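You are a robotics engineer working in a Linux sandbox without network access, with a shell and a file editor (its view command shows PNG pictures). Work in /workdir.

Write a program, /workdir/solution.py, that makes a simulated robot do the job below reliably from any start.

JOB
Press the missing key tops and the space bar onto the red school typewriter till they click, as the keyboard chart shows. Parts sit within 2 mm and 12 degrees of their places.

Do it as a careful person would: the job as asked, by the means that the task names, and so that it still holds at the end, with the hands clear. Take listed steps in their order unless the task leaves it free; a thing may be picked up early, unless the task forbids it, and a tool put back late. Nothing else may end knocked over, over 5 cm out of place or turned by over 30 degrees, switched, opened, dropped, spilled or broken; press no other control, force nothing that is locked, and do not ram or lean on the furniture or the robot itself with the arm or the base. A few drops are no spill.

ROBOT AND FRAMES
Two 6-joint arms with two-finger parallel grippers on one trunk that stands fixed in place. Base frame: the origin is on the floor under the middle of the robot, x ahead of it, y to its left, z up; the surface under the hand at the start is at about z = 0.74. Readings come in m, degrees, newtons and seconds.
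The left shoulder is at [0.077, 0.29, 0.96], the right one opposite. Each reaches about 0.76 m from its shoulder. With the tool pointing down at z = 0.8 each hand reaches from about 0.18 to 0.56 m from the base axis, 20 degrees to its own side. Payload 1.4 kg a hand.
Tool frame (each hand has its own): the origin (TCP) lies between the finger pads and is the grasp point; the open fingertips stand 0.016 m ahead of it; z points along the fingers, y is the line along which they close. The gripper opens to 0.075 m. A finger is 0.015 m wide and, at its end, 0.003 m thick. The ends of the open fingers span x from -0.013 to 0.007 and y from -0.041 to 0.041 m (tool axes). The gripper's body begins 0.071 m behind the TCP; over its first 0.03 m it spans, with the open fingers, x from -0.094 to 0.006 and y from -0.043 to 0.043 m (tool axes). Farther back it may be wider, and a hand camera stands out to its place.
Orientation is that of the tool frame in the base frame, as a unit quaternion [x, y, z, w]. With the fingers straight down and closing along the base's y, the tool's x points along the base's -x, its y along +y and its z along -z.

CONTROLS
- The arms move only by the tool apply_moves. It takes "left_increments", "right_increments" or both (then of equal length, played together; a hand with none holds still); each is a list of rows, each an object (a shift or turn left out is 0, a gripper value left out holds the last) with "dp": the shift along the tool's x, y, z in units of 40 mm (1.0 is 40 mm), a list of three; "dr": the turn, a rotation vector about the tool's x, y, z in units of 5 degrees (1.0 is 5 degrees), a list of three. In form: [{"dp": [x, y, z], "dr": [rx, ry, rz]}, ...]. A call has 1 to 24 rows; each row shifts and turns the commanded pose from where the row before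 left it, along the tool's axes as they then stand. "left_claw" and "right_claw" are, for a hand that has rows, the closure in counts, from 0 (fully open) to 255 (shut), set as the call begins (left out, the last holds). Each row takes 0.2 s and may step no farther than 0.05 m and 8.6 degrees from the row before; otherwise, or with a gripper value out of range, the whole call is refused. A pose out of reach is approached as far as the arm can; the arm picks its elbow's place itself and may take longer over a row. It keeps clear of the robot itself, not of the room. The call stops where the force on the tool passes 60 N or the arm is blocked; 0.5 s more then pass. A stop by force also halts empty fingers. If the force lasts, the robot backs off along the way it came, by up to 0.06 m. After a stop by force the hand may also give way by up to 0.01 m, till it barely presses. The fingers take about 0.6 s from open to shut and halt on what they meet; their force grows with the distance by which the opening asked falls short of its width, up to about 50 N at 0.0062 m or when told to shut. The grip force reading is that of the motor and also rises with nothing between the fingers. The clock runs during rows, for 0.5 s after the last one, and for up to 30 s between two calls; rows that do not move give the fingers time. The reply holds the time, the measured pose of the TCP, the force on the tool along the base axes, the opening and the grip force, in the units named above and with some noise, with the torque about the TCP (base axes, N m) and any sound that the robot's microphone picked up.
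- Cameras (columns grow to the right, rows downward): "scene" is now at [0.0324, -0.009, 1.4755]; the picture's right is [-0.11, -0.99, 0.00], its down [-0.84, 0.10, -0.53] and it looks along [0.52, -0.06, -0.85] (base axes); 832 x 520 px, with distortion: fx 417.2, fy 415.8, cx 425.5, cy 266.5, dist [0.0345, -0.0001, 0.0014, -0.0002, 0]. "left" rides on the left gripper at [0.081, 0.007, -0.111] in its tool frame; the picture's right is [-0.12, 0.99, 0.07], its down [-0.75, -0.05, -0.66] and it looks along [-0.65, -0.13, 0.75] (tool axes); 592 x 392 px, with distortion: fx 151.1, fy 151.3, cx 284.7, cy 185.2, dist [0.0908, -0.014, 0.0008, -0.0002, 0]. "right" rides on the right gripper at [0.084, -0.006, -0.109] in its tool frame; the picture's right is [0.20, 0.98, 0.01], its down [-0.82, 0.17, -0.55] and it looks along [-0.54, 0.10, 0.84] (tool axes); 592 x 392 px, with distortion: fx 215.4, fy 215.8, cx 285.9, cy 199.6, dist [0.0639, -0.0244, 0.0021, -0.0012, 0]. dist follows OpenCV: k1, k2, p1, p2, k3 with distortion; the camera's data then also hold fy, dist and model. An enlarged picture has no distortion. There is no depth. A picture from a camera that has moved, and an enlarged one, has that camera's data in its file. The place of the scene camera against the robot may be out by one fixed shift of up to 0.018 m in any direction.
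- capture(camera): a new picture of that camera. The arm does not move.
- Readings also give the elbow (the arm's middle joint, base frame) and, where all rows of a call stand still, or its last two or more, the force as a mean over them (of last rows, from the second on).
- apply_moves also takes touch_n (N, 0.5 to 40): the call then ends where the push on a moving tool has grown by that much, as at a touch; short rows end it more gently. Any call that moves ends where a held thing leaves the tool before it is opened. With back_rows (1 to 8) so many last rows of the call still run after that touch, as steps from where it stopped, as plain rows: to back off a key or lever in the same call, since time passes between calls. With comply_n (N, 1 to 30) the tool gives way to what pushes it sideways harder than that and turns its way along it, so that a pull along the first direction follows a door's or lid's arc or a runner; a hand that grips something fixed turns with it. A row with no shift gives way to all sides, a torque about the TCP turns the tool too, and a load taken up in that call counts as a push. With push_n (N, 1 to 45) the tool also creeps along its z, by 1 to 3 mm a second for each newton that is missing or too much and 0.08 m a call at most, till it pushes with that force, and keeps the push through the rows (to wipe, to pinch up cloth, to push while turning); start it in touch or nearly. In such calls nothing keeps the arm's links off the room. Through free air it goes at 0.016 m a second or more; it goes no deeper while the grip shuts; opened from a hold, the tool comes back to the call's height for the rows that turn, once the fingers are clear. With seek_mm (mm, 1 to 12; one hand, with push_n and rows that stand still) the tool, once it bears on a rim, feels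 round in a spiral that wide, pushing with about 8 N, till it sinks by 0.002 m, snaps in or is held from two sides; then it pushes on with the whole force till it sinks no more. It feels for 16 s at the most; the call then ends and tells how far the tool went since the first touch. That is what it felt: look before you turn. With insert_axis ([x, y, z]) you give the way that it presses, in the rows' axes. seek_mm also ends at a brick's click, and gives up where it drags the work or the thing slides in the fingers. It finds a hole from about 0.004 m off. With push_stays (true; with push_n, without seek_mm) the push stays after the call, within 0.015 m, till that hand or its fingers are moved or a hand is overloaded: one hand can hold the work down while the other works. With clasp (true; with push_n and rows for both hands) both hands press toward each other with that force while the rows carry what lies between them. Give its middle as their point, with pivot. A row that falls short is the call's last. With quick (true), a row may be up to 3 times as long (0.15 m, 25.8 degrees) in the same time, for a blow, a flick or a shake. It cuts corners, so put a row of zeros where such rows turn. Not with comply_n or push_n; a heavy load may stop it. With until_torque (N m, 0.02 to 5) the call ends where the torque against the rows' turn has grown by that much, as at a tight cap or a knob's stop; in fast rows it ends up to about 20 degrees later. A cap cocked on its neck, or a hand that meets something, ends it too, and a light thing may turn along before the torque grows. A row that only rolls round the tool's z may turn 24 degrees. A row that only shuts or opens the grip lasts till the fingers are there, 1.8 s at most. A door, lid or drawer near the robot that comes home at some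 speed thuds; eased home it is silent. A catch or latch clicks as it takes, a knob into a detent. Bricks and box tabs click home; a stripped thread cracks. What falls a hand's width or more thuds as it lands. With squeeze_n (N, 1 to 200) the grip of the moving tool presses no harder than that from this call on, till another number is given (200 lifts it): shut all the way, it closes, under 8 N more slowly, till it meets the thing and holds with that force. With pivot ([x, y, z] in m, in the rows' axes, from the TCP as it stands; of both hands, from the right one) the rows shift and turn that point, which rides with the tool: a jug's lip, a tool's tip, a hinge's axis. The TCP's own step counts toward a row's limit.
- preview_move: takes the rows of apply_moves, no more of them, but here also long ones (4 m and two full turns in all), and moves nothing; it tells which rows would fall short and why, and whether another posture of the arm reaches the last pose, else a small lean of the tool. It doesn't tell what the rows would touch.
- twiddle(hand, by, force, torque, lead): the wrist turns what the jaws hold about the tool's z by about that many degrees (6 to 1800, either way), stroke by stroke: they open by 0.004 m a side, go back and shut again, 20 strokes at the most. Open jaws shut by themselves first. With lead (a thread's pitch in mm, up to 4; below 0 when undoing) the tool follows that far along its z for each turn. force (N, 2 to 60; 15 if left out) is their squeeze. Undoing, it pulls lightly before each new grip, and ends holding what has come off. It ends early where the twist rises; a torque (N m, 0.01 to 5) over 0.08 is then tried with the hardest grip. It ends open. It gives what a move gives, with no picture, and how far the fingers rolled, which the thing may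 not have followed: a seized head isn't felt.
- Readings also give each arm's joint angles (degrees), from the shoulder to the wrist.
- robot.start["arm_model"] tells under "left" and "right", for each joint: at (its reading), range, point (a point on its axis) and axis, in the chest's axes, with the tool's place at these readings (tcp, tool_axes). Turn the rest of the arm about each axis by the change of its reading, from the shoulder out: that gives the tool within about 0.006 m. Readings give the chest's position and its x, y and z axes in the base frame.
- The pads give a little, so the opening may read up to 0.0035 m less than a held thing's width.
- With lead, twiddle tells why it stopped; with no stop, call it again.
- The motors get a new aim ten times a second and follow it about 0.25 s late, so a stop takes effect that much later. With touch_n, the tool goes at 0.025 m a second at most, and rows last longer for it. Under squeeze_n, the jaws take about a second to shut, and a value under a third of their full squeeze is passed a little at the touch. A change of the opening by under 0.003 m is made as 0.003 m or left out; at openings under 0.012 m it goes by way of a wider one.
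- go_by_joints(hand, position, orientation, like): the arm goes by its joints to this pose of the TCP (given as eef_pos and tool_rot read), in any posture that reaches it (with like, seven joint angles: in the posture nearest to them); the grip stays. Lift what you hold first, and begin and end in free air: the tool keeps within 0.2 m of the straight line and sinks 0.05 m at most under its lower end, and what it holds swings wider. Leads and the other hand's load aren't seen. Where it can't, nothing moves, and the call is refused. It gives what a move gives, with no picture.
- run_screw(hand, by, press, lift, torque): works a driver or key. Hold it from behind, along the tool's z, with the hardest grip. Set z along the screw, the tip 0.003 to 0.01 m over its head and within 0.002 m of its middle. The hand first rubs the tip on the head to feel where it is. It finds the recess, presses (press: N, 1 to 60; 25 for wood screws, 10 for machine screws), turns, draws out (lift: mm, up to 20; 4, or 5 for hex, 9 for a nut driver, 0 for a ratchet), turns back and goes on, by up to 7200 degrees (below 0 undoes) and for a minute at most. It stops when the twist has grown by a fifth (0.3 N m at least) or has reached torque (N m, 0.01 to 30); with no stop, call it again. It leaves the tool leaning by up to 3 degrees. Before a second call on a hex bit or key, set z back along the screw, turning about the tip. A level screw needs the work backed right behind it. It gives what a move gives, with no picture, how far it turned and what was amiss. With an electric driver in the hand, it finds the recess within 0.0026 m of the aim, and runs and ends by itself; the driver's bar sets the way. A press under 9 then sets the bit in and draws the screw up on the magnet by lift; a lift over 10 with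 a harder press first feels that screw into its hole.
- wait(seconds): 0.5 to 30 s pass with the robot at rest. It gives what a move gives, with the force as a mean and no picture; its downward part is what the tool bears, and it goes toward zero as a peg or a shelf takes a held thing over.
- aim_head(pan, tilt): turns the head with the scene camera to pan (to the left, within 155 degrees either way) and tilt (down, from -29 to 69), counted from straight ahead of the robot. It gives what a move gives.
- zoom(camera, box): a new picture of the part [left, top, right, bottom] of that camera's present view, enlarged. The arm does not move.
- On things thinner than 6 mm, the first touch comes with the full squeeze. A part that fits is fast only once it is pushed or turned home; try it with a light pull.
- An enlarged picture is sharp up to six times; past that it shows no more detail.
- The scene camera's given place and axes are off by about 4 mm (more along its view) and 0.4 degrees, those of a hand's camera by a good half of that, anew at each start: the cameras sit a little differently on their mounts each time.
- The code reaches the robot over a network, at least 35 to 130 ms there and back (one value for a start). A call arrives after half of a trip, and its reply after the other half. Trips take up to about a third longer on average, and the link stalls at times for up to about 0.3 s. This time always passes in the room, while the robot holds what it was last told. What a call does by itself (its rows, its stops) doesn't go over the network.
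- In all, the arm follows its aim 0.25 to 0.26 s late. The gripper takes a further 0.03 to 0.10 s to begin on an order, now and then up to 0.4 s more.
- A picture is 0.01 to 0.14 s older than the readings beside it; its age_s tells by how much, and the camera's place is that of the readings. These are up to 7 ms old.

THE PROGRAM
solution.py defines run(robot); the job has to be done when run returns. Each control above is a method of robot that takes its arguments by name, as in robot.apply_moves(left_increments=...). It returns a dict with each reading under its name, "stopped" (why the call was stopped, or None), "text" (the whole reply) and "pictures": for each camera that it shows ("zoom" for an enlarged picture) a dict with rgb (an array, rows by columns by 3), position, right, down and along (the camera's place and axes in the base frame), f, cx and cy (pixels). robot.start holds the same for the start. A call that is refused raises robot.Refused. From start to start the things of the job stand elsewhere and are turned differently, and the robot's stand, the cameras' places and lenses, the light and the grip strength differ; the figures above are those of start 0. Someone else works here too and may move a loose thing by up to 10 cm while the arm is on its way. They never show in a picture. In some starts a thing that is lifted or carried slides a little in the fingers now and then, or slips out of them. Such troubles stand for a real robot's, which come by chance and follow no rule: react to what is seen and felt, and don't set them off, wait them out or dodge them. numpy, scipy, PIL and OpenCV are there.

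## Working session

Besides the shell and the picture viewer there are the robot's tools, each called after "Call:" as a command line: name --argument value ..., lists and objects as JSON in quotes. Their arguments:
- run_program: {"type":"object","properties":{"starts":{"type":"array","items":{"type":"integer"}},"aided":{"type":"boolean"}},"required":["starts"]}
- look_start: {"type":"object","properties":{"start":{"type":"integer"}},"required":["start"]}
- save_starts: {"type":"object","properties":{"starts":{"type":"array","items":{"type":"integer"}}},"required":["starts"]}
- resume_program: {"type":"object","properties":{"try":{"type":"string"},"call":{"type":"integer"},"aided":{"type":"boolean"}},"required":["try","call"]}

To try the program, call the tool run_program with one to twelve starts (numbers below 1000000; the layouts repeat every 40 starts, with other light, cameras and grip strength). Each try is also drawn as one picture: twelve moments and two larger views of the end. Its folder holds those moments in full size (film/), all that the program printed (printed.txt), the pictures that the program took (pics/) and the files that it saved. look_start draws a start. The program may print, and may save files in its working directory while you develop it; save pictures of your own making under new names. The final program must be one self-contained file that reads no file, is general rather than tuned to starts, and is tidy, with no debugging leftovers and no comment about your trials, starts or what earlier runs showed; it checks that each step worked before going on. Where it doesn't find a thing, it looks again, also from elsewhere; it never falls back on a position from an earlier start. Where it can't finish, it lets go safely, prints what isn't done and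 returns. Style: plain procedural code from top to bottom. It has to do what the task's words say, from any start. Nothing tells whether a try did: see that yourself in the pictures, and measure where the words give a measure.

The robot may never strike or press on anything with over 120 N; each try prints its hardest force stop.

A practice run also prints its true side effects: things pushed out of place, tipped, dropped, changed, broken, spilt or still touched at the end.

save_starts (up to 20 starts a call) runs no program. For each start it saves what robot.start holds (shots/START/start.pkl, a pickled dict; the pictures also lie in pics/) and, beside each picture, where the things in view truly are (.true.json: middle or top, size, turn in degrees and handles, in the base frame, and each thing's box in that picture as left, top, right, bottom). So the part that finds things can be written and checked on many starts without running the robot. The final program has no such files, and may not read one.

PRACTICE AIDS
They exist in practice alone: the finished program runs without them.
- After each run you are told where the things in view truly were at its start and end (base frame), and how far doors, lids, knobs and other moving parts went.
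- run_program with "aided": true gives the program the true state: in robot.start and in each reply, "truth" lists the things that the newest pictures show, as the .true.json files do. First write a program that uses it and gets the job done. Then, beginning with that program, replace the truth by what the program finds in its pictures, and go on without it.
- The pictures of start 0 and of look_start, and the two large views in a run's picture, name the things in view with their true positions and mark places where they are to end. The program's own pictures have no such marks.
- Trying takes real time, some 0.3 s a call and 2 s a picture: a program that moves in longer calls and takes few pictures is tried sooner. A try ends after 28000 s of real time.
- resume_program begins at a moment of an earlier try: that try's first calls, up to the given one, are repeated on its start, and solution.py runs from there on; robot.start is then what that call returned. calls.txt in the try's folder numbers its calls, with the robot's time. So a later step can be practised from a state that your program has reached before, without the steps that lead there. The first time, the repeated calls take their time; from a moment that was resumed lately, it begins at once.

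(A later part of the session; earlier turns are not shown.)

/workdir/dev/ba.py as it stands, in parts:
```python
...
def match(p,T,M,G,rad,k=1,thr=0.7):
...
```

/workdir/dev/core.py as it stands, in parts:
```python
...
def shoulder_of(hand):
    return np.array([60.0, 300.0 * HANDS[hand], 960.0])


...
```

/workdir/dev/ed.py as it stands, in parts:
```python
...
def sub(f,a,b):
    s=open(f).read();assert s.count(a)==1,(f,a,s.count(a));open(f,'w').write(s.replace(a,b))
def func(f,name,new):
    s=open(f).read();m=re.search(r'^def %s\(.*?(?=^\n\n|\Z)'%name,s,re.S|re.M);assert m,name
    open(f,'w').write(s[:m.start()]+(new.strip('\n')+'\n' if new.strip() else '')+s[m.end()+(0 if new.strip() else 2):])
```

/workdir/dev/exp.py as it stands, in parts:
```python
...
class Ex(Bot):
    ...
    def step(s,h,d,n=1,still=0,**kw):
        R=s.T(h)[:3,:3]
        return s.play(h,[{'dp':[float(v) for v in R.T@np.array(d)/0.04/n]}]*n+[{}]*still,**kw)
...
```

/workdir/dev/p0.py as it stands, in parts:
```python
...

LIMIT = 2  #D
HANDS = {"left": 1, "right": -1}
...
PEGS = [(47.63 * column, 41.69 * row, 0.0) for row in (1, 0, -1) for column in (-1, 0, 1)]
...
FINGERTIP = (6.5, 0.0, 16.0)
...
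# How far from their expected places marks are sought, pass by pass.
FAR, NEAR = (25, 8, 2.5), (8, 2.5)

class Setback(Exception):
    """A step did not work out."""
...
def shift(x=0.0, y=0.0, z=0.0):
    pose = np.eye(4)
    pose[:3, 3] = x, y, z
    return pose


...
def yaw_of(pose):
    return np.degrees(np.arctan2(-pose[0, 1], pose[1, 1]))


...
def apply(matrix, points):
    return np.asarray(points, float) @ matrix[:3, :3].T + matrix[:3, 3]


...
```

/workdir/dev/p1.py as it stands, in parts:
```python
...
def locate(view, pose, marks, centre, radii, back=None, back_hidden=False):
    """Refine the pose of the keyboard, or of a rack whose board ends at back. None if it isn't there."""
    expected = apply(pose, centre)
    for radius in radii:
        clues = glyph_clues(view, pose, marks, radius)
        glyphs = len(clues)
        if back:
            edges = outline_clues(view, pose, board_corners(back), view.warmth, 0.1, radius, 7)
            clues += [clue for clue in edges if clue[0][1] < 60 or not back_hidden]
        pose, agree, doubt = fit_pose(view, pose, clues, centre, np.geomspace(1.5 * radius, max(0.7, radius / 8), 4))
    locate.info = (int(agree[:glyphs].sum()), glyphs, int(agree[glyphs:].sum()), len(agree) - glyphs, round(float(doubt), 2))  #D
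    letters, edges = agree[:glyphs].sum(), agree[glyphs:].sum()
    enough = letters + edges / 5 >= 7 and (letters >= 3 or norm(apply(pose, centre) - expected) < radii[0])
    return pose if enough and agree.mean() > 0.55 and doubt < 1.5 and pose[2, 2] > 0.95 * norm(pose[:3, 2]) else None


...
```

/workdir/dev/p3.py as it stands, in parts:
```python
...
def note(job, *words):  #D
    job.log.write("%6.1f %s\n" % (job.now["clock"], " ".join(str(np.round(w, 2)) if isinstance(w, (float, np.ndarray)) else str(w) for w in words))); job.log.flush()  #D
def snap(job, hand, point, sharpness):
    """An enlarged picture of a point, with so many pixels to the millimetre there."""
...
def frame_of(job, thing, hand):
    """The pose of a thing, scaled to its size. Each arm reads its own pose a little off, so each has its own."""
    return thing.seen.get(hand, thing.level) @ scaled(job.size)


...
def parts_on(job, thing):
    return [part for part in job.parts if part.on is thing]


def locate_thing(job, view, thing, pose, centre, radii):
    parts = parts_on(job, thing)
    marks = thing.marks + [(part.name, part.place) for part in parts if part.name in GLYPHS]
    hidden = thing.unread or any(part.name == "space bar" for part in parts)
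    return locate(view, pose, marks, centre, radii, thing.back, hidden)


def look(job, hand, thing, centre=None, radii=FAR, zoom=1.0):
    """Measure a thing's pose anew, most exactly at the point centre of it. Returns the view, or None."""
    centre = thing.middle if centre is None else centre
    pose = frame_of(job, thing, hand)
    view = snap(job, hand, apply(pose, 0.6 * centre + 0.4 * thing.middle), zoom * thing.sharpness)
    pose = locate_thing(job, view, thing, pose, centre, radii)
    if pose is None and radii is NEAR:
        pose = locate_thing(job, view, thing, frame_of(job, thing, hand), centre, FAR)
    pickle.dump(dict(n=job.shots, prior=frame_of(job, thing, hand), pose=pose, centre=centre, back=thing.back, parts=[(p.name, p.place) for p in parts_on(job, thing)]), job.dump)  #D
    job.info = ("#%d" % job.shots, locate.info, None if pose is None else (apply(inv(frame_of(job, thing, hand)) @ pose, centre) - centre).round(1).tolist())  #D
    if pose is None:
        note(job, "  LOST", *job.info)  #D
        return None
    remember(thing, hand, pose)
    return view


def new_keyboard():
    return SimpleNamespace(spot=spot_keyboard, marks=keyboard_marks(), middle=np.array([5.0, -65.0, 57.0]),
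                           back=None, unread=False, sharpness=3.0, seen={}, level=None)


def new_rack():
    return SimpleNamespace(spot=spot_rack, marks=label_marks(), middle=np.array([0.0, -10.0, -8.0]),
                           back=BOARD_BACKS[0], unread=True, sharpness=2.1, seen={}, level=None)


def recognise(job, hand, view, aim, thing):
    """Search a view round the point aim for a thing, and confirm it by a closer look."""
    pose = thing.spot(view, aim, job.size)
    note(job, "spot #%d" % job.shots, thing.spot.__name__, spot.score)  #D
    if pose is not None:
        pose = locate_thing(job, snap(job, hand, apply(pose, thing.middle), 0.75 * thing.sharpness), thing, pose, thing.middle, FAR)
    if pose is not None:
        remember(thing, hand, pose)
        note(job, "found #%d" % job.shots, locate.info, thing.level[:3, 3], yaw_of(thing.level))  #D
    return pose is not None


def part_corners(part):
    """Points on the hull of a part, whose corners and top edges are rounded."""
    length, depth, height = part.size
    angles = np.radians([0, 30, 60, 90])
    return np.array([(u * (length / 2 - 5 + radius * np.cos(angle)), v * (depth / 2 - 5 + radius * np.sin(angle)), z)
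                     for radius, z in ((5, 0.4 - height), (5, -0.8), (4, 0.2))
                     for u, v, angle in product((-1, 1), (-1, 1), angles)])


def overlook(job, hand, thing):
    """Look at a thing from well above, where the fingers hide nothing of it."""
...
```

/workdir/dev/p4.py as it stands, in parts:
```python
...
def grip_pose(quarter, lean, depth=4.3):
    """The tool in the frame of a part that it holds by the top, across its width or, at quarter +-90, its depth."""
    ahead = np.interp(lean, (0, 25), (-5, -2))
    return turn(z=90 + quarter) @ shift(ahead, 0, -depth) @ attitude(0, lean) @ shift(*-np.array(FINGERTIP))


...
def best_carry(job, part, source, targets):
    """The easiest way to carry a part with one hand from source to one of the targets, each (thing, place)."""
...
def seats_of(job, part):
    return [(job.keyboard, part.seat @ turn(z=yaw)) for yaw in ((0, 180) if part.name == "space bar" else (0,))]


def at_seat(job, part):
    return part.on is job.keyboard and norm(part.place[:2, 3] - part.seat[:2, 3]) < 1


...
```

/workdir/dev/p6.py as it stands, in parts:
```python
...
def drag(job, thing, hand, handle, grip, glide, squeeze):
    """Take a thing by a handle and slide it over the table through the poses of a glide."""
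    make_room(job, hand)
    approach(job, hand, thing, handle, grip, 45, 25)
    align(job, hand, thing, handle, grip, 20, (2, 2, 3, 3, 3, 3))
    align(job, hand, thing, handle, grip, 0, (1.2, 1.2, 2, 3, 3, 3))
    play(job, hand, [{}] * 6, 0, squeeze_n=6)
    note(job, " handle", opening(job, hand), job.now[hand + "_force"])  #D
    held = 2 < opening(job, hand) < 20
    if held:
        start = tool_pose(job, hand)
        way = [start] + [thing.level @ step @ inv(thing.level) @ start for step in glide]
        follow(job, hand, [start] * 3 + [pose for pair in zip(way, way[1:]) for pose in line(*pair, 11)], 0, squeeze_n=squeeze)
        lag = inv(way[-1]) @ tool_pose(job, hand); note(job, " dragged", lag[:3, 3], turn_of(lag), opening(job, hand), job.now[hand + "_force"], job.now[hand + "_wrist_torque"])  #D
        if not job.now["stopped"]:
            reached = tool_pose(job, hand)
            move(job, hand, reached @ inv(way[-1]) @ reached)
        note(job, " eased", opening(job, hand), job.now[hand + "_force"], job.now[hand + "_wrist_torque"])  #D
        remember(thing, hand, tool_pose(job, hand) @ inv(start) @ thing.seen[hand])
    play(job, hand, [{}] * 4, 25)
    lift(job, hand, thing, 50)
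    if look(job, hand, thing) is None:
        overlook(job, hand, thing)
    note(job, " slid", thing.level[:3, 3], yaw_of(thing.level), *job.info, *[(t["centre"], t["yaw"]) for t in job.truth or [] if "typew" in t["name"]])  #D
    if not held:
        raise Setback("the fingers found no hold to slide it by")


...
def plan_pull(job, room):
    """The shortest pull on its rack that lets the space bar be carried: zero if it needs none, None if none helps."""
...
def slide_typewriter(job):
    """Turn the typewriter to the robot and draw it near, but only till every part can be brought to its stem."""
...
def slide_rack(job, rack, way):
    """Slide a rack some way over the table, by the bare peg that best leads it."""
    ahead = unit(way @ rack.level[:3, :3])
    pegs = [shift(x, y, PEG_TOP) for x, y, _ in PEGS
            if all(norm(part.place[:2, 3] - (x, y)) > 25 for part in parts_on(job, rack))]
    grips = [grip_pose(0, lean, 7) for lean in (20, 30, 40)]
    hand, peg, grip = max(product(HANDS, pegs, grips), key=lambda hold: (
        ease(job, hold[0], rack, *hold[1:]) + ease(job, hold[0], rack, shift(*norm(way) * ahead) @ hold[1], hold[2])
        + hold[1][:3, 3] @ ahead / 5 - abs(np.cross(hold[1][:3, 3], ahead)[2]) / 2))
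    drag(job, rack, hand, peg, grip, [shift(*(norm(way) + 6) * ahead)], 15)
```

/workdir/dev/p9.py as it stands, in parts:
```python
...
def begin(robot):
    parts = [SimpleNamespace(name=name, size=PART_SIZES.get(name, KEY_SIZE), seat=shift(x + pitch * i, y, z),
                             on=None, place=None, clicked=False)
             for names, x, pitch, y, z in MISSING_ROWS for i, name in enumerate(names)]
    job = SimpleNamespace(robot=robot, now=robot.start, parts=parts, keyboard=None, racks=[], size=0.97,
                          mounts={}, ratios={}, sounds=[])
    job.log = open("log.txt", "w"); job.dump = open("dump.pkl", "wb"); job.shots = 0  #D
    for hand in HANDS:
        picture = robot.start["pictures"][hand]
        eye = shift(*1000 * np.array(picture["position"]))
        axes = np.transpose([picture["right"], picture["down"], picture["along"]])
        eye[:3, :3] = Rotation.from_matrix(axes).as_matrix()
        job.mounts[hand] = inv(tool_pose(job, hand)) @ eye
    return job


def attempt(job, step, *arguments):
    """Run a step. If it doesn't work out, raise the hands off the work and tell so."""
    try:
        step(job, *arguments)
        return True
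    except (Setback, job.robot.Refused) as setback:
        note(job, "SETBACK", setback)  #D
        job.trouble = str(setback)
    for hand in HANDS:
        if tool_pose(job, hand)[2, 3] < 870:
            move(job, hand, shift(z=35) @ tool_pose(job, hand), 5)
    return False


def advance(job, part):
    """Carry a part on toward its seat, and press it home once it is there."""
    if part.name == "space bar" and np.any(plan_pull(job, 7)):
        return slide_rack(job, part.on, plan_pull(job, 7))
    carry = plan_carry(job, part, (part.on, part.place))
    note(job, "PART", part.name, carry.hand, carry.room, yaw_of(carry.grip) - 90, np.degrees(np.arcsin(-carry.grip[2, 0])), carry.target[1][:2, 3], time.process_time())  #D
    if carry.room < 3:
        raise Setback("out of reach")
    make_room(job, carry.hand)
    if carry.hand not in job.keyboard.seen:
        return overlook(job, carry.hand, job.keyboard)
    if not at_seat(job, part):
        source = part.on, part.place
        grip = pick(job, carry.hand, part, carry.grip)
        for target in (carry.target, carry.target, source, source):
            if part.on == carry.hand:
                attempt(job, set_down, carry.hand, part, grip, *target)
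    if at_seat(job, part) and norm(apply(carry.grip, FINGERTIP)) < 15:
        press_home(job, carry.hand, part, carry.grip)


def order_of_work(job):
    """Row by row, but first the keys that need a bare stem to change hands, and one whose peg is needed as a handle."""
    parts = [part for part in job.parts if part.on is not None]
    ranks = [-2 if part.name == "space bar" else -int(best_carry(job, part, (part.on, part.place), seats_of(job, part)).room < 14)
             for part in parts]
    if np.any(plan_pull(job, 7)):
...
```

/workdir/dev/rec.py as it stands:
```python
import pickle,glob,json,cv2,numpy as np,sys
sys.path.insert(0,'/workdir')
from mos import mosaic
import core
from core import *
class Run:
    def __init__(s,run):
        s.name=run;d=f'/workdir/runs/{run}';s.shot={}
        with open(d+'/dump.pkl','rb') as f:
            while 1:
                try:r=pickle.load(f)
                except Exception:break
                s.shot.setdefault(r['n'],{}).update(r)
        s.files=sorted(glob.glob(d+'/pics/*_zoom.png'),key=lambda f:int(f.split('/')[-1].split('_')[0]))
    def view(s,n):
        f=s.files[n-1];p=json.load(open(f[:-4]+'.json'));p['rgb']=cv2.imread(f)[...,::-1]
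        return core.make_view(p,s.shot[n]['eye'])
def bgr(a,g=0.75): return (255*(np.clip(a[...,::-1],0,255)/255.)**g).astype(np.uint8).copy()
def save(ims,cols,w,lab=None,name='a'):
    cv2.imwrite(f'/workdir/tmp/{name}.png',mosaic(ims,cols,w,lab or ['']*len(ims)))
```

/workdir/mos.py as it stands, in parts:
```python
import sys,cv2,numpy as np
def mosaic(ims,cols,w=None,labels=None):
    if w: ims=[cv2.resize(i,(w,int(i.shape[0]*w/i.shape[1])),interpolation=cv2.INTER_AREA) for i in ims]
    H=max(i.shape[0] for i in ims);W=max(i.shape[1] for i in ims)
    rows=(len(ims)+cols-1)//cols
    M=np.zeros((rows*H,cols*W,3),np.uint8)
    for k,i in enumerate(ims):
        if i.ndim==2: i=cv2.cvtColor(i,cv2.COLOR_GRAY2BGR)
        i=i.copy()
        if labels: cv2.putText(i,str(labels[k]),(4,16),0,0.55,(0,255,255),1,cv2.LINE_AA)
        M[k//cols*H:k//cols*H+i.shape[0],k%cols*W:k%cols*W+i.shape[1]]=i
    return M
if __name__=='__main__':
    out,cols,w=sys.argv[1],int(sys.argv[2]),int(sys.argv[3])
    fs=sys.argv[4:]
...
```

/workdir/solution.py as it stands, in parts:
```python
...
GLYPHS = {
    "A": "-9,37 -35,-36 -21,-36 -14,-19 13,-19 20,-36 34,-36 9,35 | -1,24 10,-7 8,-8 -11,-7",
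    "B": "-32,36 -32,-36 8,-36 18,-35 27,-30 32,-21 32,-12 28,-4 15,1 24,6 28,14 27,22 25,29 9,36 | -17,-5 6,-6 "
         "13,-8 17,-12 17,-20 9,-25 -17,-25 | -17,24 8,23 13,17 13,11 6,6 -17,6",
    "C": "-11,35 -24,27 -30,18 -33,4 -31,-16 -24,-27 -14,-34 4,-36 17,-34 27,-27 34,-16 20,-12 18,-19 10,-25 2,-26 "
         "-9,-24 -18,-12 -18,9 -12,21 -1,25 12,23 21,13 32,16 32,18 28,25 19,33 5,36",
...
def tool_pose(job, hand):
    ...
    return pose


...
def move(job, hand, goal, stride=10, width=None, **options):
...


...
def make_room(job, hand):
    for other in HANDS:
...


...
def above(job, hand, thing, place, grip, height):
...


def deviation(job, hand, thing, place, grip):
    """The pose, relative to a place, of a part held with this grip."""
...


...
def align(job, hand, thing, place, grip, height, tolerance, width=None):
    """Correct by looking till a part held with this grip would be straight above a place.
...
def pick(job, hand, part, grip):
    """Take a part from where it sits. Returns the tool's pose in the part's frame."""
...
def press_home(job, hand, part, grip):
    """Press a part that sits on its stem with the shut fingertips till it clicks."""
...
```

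```bash
cd /workdir/dev && cat > t11.py <<'E'
from rec import *
import re
for d in sorted(glob.glob('/workdir/runs/'+sys.argv[1])):
    try:R=Run(d.split('/')[-1]);t=open(d+'/log.txt').read()
    except Exception: continue
    def tw(n):
        w=[x for x in R.shot[n].get('truth') or [] if 'typewriter' in x['name']];return np.array([*(1000*np.array(w[0]['centre'][:2])),w[0]['yaw']]) if w else None
    out=[];cnt=0
    for b in re.split(r'\n(?= *[\d.]+ PART)',t)[1:]:
        m=re.match(r' *([\d.]+) PART (space bar|\S+) (\S)\S+ (\S+) (\S+) (\S+)',b)
        for f,n in re.findall(r'pushed .*\] (\d+) #(\d+)',b):
            n=int(n);a,c=tw(n-1),tw(n);cnt+=1
            if a is not None and c is not None and norm((c-a)[:2])>1: out.append('%s %s q%.0f l%.0f f%s r%.0f %s'%(m[2],m[3],float(m[5]),float(m[6]),f,norm((R.shot[n]['tool'][:3,3]-shoulder_of(R.shot[n]['hand']))[:2]),(c-a).round()))
    if cnt:print(R.name,cnt,out)
E
python3 t11.py '0[12]*' | cut -c1-400; python3 - <<'E'
import pickle
s=pickle.load(open('/workdir/shots/0/start.pkl','rb'));print(s['arm_model']['left'])
E
```

```text
018_start1 18 []
018_start2 21 []
018_start4 18 ['K l q0 l32 f38 r571 [ 2. -1.  0.]']
018_start40 23 []
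018_start45 14 []
018_start6 20 []
020_start2008 17 []
020_start7018 24 []
021_start32 2 []
022_start16 2 ['N l q90 l35 f20 r629 [ 10.  -2. 358.]', 'L l q90 l35 f20 r609 [14. -6. -4.]']
022_start24 2 []
022_start27 2 []
{'at': [30.59, 15.26, 0.01, 81.88, 83.29, 89.81, 30.35], 'range': [[-148.0, 173.0], [-88.0, 118.0], [0.0, 0.0], [2.0, 175.0], [-88.0, 88.0], [2.0, 178.0], [-118.0, 118.0]], 'point': [[0.06, 0.3, -0.0409], [0.0772, 0.2898, 0.0], [0.0772, 0.2898, 0.0], [0.137, 0.2545, 0.2547], [0.3527, 0.127, 0.2838], [0.3862, 0.1072, 0.2095], [0.352, 0.1273, 0.1745]], 'axis': [[0.0, 0.0, -1.0], [0.5088, 0.8609, 0.0], [0.0, 0.0, 0.0], [0.5088, 0.8609, 0.0], [0.5088, 0.8609, 0.0], [0.8608, -0.5088, -0.0073], [0.008, -0.0009, 1.0]], 'slides': [False, False, False, False, False, False, False], 'tcp': [0.3069, 0.1276, 0.0439], 'tool_axes': [[-1.0, 0.0041, 0.008], [0.0041, 1.0, 0.0009], [-0.008, 0.0009, -1.0]]}
```

```bash
cd /workdir && python3 - <<'E'
import sys; sys.path.insert(0,'dev')
from ed import *
sub('dev/p0.py','FAR, NEAR = (25, 8, 2.5), (8, 2.5)','NEAR, FAR, WIDE = (8, 2.5), (25, 8, 2.5), (70, 25, 8, 2.5)')
sub('dev/p0.py','LIMIT = 2 ','LIMIT = 99 ')
sub('dev/p1.py','< radii[0])','< min(radii[0], 25))')
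func('dev/p3.py','locate_thing','''
def locate_thing(job, view, thing, pose, centre, searches):
    parts = parts_on(job, thing)
    marks = thing.marks + [(part.name, part.place) for part in parts if part.name in GLYPHS]
    hidden = thing.unread or any(part.name == "space bar" for part in parts)
    for radii in searches:
        found = locate(view, pose, marks, centre, radii, thing.back, hidden)
        if found is not None:
            return found
    return None
''')
sub('dev/p3.py','''    pose = locate_thing(job, view, thing, pose, centre, radii)
    if pose is None and radii is NEAR:
        pose = locate_thing(job, view, thing, frame_of(job, thing, hand), centre, FAR)
''','''    pose = locate_thing(job, view, thing, pose, centre, (NEAR, FAR) if radii is NEAR else (FAR, WIDE))
''')
sub('dev/p3.py','''    if pose is not None:
        pose = locate_thing(job, snap(job, hand, apply(pose, thing.middle), 0.75 * thing.sharpness), thing, pose, thing.middle, FAR)
''','''    if pose is not None:
        view = snap(job, hand, apply(pose, thing.middle), 0.75 * thing.sharpness)
        pose = locate_thing(job, view, thing, pose, thing.middle, (FAR, WIDE))
''')
sub('dev/p3.py','sharpness=2.1, seen={}, level=None)','sharpness=2.1, seen={}, level=None, slid=np.zeros(3))')
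sub('dev/p3.py','sharpness=3.0, seen={}, level=None)','sharpness=3.0, seen={}, level=None, slid=np.zeros(3))')
func('dev/p3.py','part_corners','')
sub('dev/p6.py','''    align(job, hand, thing, handle, grip, 20, (2, 2, 3, 3, 3, 3))
    align(job, hand, thing, handle, grip, 0, (1.2, 1.2, 2, 3, 3, 3))
''','''    for height in (35, 20, 8, 0, 0):
        move(job, hand, above(job, hand, thing, handle, grip, height), 5)
        look(job, hand, thing, handle[:3, 3], NEAR)
    before = apply(thing.level, thing.middle)
    note(job, " at handle", deviation(job, hand, thing, handle, grip)[:3, 3], job.now[hand + "_force"], *job.info)  #D
''')
sub('dev/p6.py','''    if not held:
        raise Setback("the fingers found no hold to slide it by")
''','''    thing.slid = thing.slid + (apply(thing.level, thing.middle) - before) * [1, 1, 0]
    if not held:
        raise Setback("the fingers found no hold to slide it by")
''')
sub('dev/p6.py','''    grips = [grip_pose(0, lean, 7) for lean in (20, 30, 40)]
''','''    if not pegs:
        raise Setback("its rack has no bare peg to slide it by")
    grips = [grip_pose(0, lean, 7) for lean in (20, 30, 40)]
''')
func('dev/p4.py','plan_carry','''
def parts_near(job, place, span):
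    """The parts on the keyboard that sit on a stem, or within a span of it in its row."""
    return [part for part in parts_on(job, job.keyboard) if norm((part.place - place)[:2, 3] * (1, 3)) < span]


def plan_carry(job, part, source):
    """Straight to the part's seat if one hand can do that, else to a bare stem from where the other hand can go on."""
    seats = [source] if at_seat(job, part) else seats_of(job, part)
    plans = [best_carry(job, part, source, seats)]
    if plans[0].room < 14 and part.name != "space bar" and (part.on is not job.keyboard or plans[0].room < 3):
        for other in job.parts[1:]:
            if other is not part and not parts_near(job, other.seat, 5):
                first = best_carry(job, part, source, seats_of(job, other))
                second = best_carry(job, part, first.target, seats)
                first.room = min(first.room, second.room)
                first.merit = min(first.merit, second.merit) - 8 - 6 * len(parts_near(job, other.seat, 25))
                plans.append(first)
    return max(plans, key=lambda plan: plan.merit)
''')
sub('dev/p9.py','on=None, place=None, clicked=False)','on=None, place=None, clicked=False, tries=0, trouble="it was not found")')
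s=open('dev/p9.py').read()
s=s[:s.index('def attempt')]+'''def attempt(job, step, *arguments):
    """Run a step. If it doesn't work out, raise the hands off the work and return what went wrong."""
    try:
        step(job, *arguments)
        return None
    except (Setback, job.robot.Refused) as setback:
        note(job, "SETBACK", setback)  #D
        for hand in HANDS:
            if tool_pose(job, hand)[2, 3] < 870:
                move(job, hand, shift(z=35) @ tool_pose(job, hand), 5)
        return str(setback)


def advance(job, part):
    """Carry a part on toward its seat, and press it home once it is there."""
    if part.name == "space bar" and np.any(plan_pull(job, 7)):
        slide_rack(job, part.on, plan_pull(job, 7))
    carry = plan_carry(job, part, (part.on, part.place))
    note(job, "PART", part.name, carry.hand, carry.room, yaw_of(carry.grip) - 90, np.degrees(np.arcsin(-carry.grip[2, 0])), carry.target[1][:2, 3], time.process_time())  #D
    if carry.room < 3:
        raise Setback("it is out of reach")
    make_room(job, carry.hand)
    if carry.hand not in job.keyboard.seen:
        overlook(job, carry.hand, job.keyboard)
        return
    if not at_seat(job, part):
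        if parts_near(job, carry.target[1], 5):
            raise Setback("its stem is taken")
        source = part.on, part.place
        grip = pick(job, carry.hand, part, carry.grip)
        for target in (carry.target, carry.target, source, source):
            if part.on == carry.hand:
                part.trouble = attempt(job, set_down, carry.hand, part, grip, *target) or part.trouble
    if at_seat(job, part) and norm(apply(carry.grip, FINGERTIP)) < 15:
        press_home(job, carry.hand, part, carry.grip)


def urgency(job, part):
    """First a part that is on its way, a key whose peg is needed as a handle, the bar, and keys that change hands."""
    if part.on is job.keyboard:
        return 4
    if part.on is job.parts[0].on and np.allclose(part.place[:3, 3], PEGS[7]) and np.any(plan_pull(job, 7)):
        return 3
    if part.name == "space bar":
        return 2
    return int(best_carry(job, part, (part.on, part.place), seats_of(job, part)).room < 14)


def fit_parts(job, tries):
    while not any(part.on in list(HANDS) for part in job.parts):
        if sum(part.clicked for part in job.parts) >= LIMIT: break  #D
        waiting = [part for part in job.parts if part.on is not None and not part.clicked and part.tries < tries]
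        if not waiting:
            return
        part = max(waiting, key=lambda part: urgency(job, part))
        part.tries += 1
        part.trouble = attempt(job, advance, part) or part.trouble


def run(robot):
    cv2.setNumThreads(1)
    job = begin(robot)
    for _ in range(3):
        trouble = attempt(job, survey) or attempt(job, calibrate_both)
        if not trouble:
            break
    if not trouble:
        slide_typewriter(job)
        fit_parts(job, 5)
        for rack, _ in product(job.racks, range(3)):
            if norm(rack.slid) > 35:
                attempt(job, slide_rack, rack, -rack.slid)
    for hand in HANDS:
        attempt(job, park, hand)
    for part in job.parts:
        if not part.clicked:
            print(f"Not fitted: {part.name} ({trouble or part.trouble})")
'''
open('dev/p9.py','w').write(s)
E
python3 dev/build.py && cd dev && python3 tp.py 3 16 24 27 30 37 && python3 -m pyflakes ../solution.py 2>/dev/null | head
```

```text
3 goal [487.  20.] -90 [ 0.  0. 37.  0.] 0.1s
   left [   8.  -139.5] 90 40 10 [480.  89.] -144 [ 0.  0. 19.  0.]
   right [   8.  -139.5] 90 40 9 [460.   1.] -107 [10.  1.  0.  0.]
   [] True [-0.  0.  0.]
16 goal [538.  20.] -88 [0. 0. 8. 0.] 0.8s
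   left [   8.  -139.5] 90 40 10 [598.  42.] -137 [0. 0. 0. 0.]
   left [   8.  -139.5] 90 40 3 [566.  34.] -125 [0. 0. 0. 0.]
   [('X', 4), ('A', -25)] True [-0.  0.  0.]
24 goal [564.  20.] -86 [0. 9. 0. 0.] 0.1s
   left [   8.  -139.5] -90 40 6 [584.  79.] -77 [0. 6. 1. 0.]
   [('space bar', -50)] True [-78.88 -13.34   0.  ]
27 goal [539. -24.] -90 [0. 0. 0. 0.] 0.8s
   left [   8.  -139.5] 90 40 6 [611.  -5.] -153 [0. 0. 0. 0.]
   left [   8.  -139.5] 90 40 4 [566.  -5.] -137 [0. 8. 0. 1.]
   [('A', -16)] True [-0.  0.  0.]
30 goal [538.  20.] -87 [0. 0. 0. 0.] 0.1s
   left [   8.  -139.5] -90 40 5 [549.  95.] -77 [0. 0. 0. 0.]
   [('space bar', 9)] True [-0.  0.  0.]
37 goal [539. -30.] -94 [0. 0. 5. 0.] 0.1s
   left [   8.  -139.5] 90 40 10 [548.   3.] -140 [0. 0. 0. 0.]
   left [   8.  -139.5] 90 10 6 [558. -70.] -117 [0. 1. 0. 0.]
   [] True [-0.  0.  0.]
```

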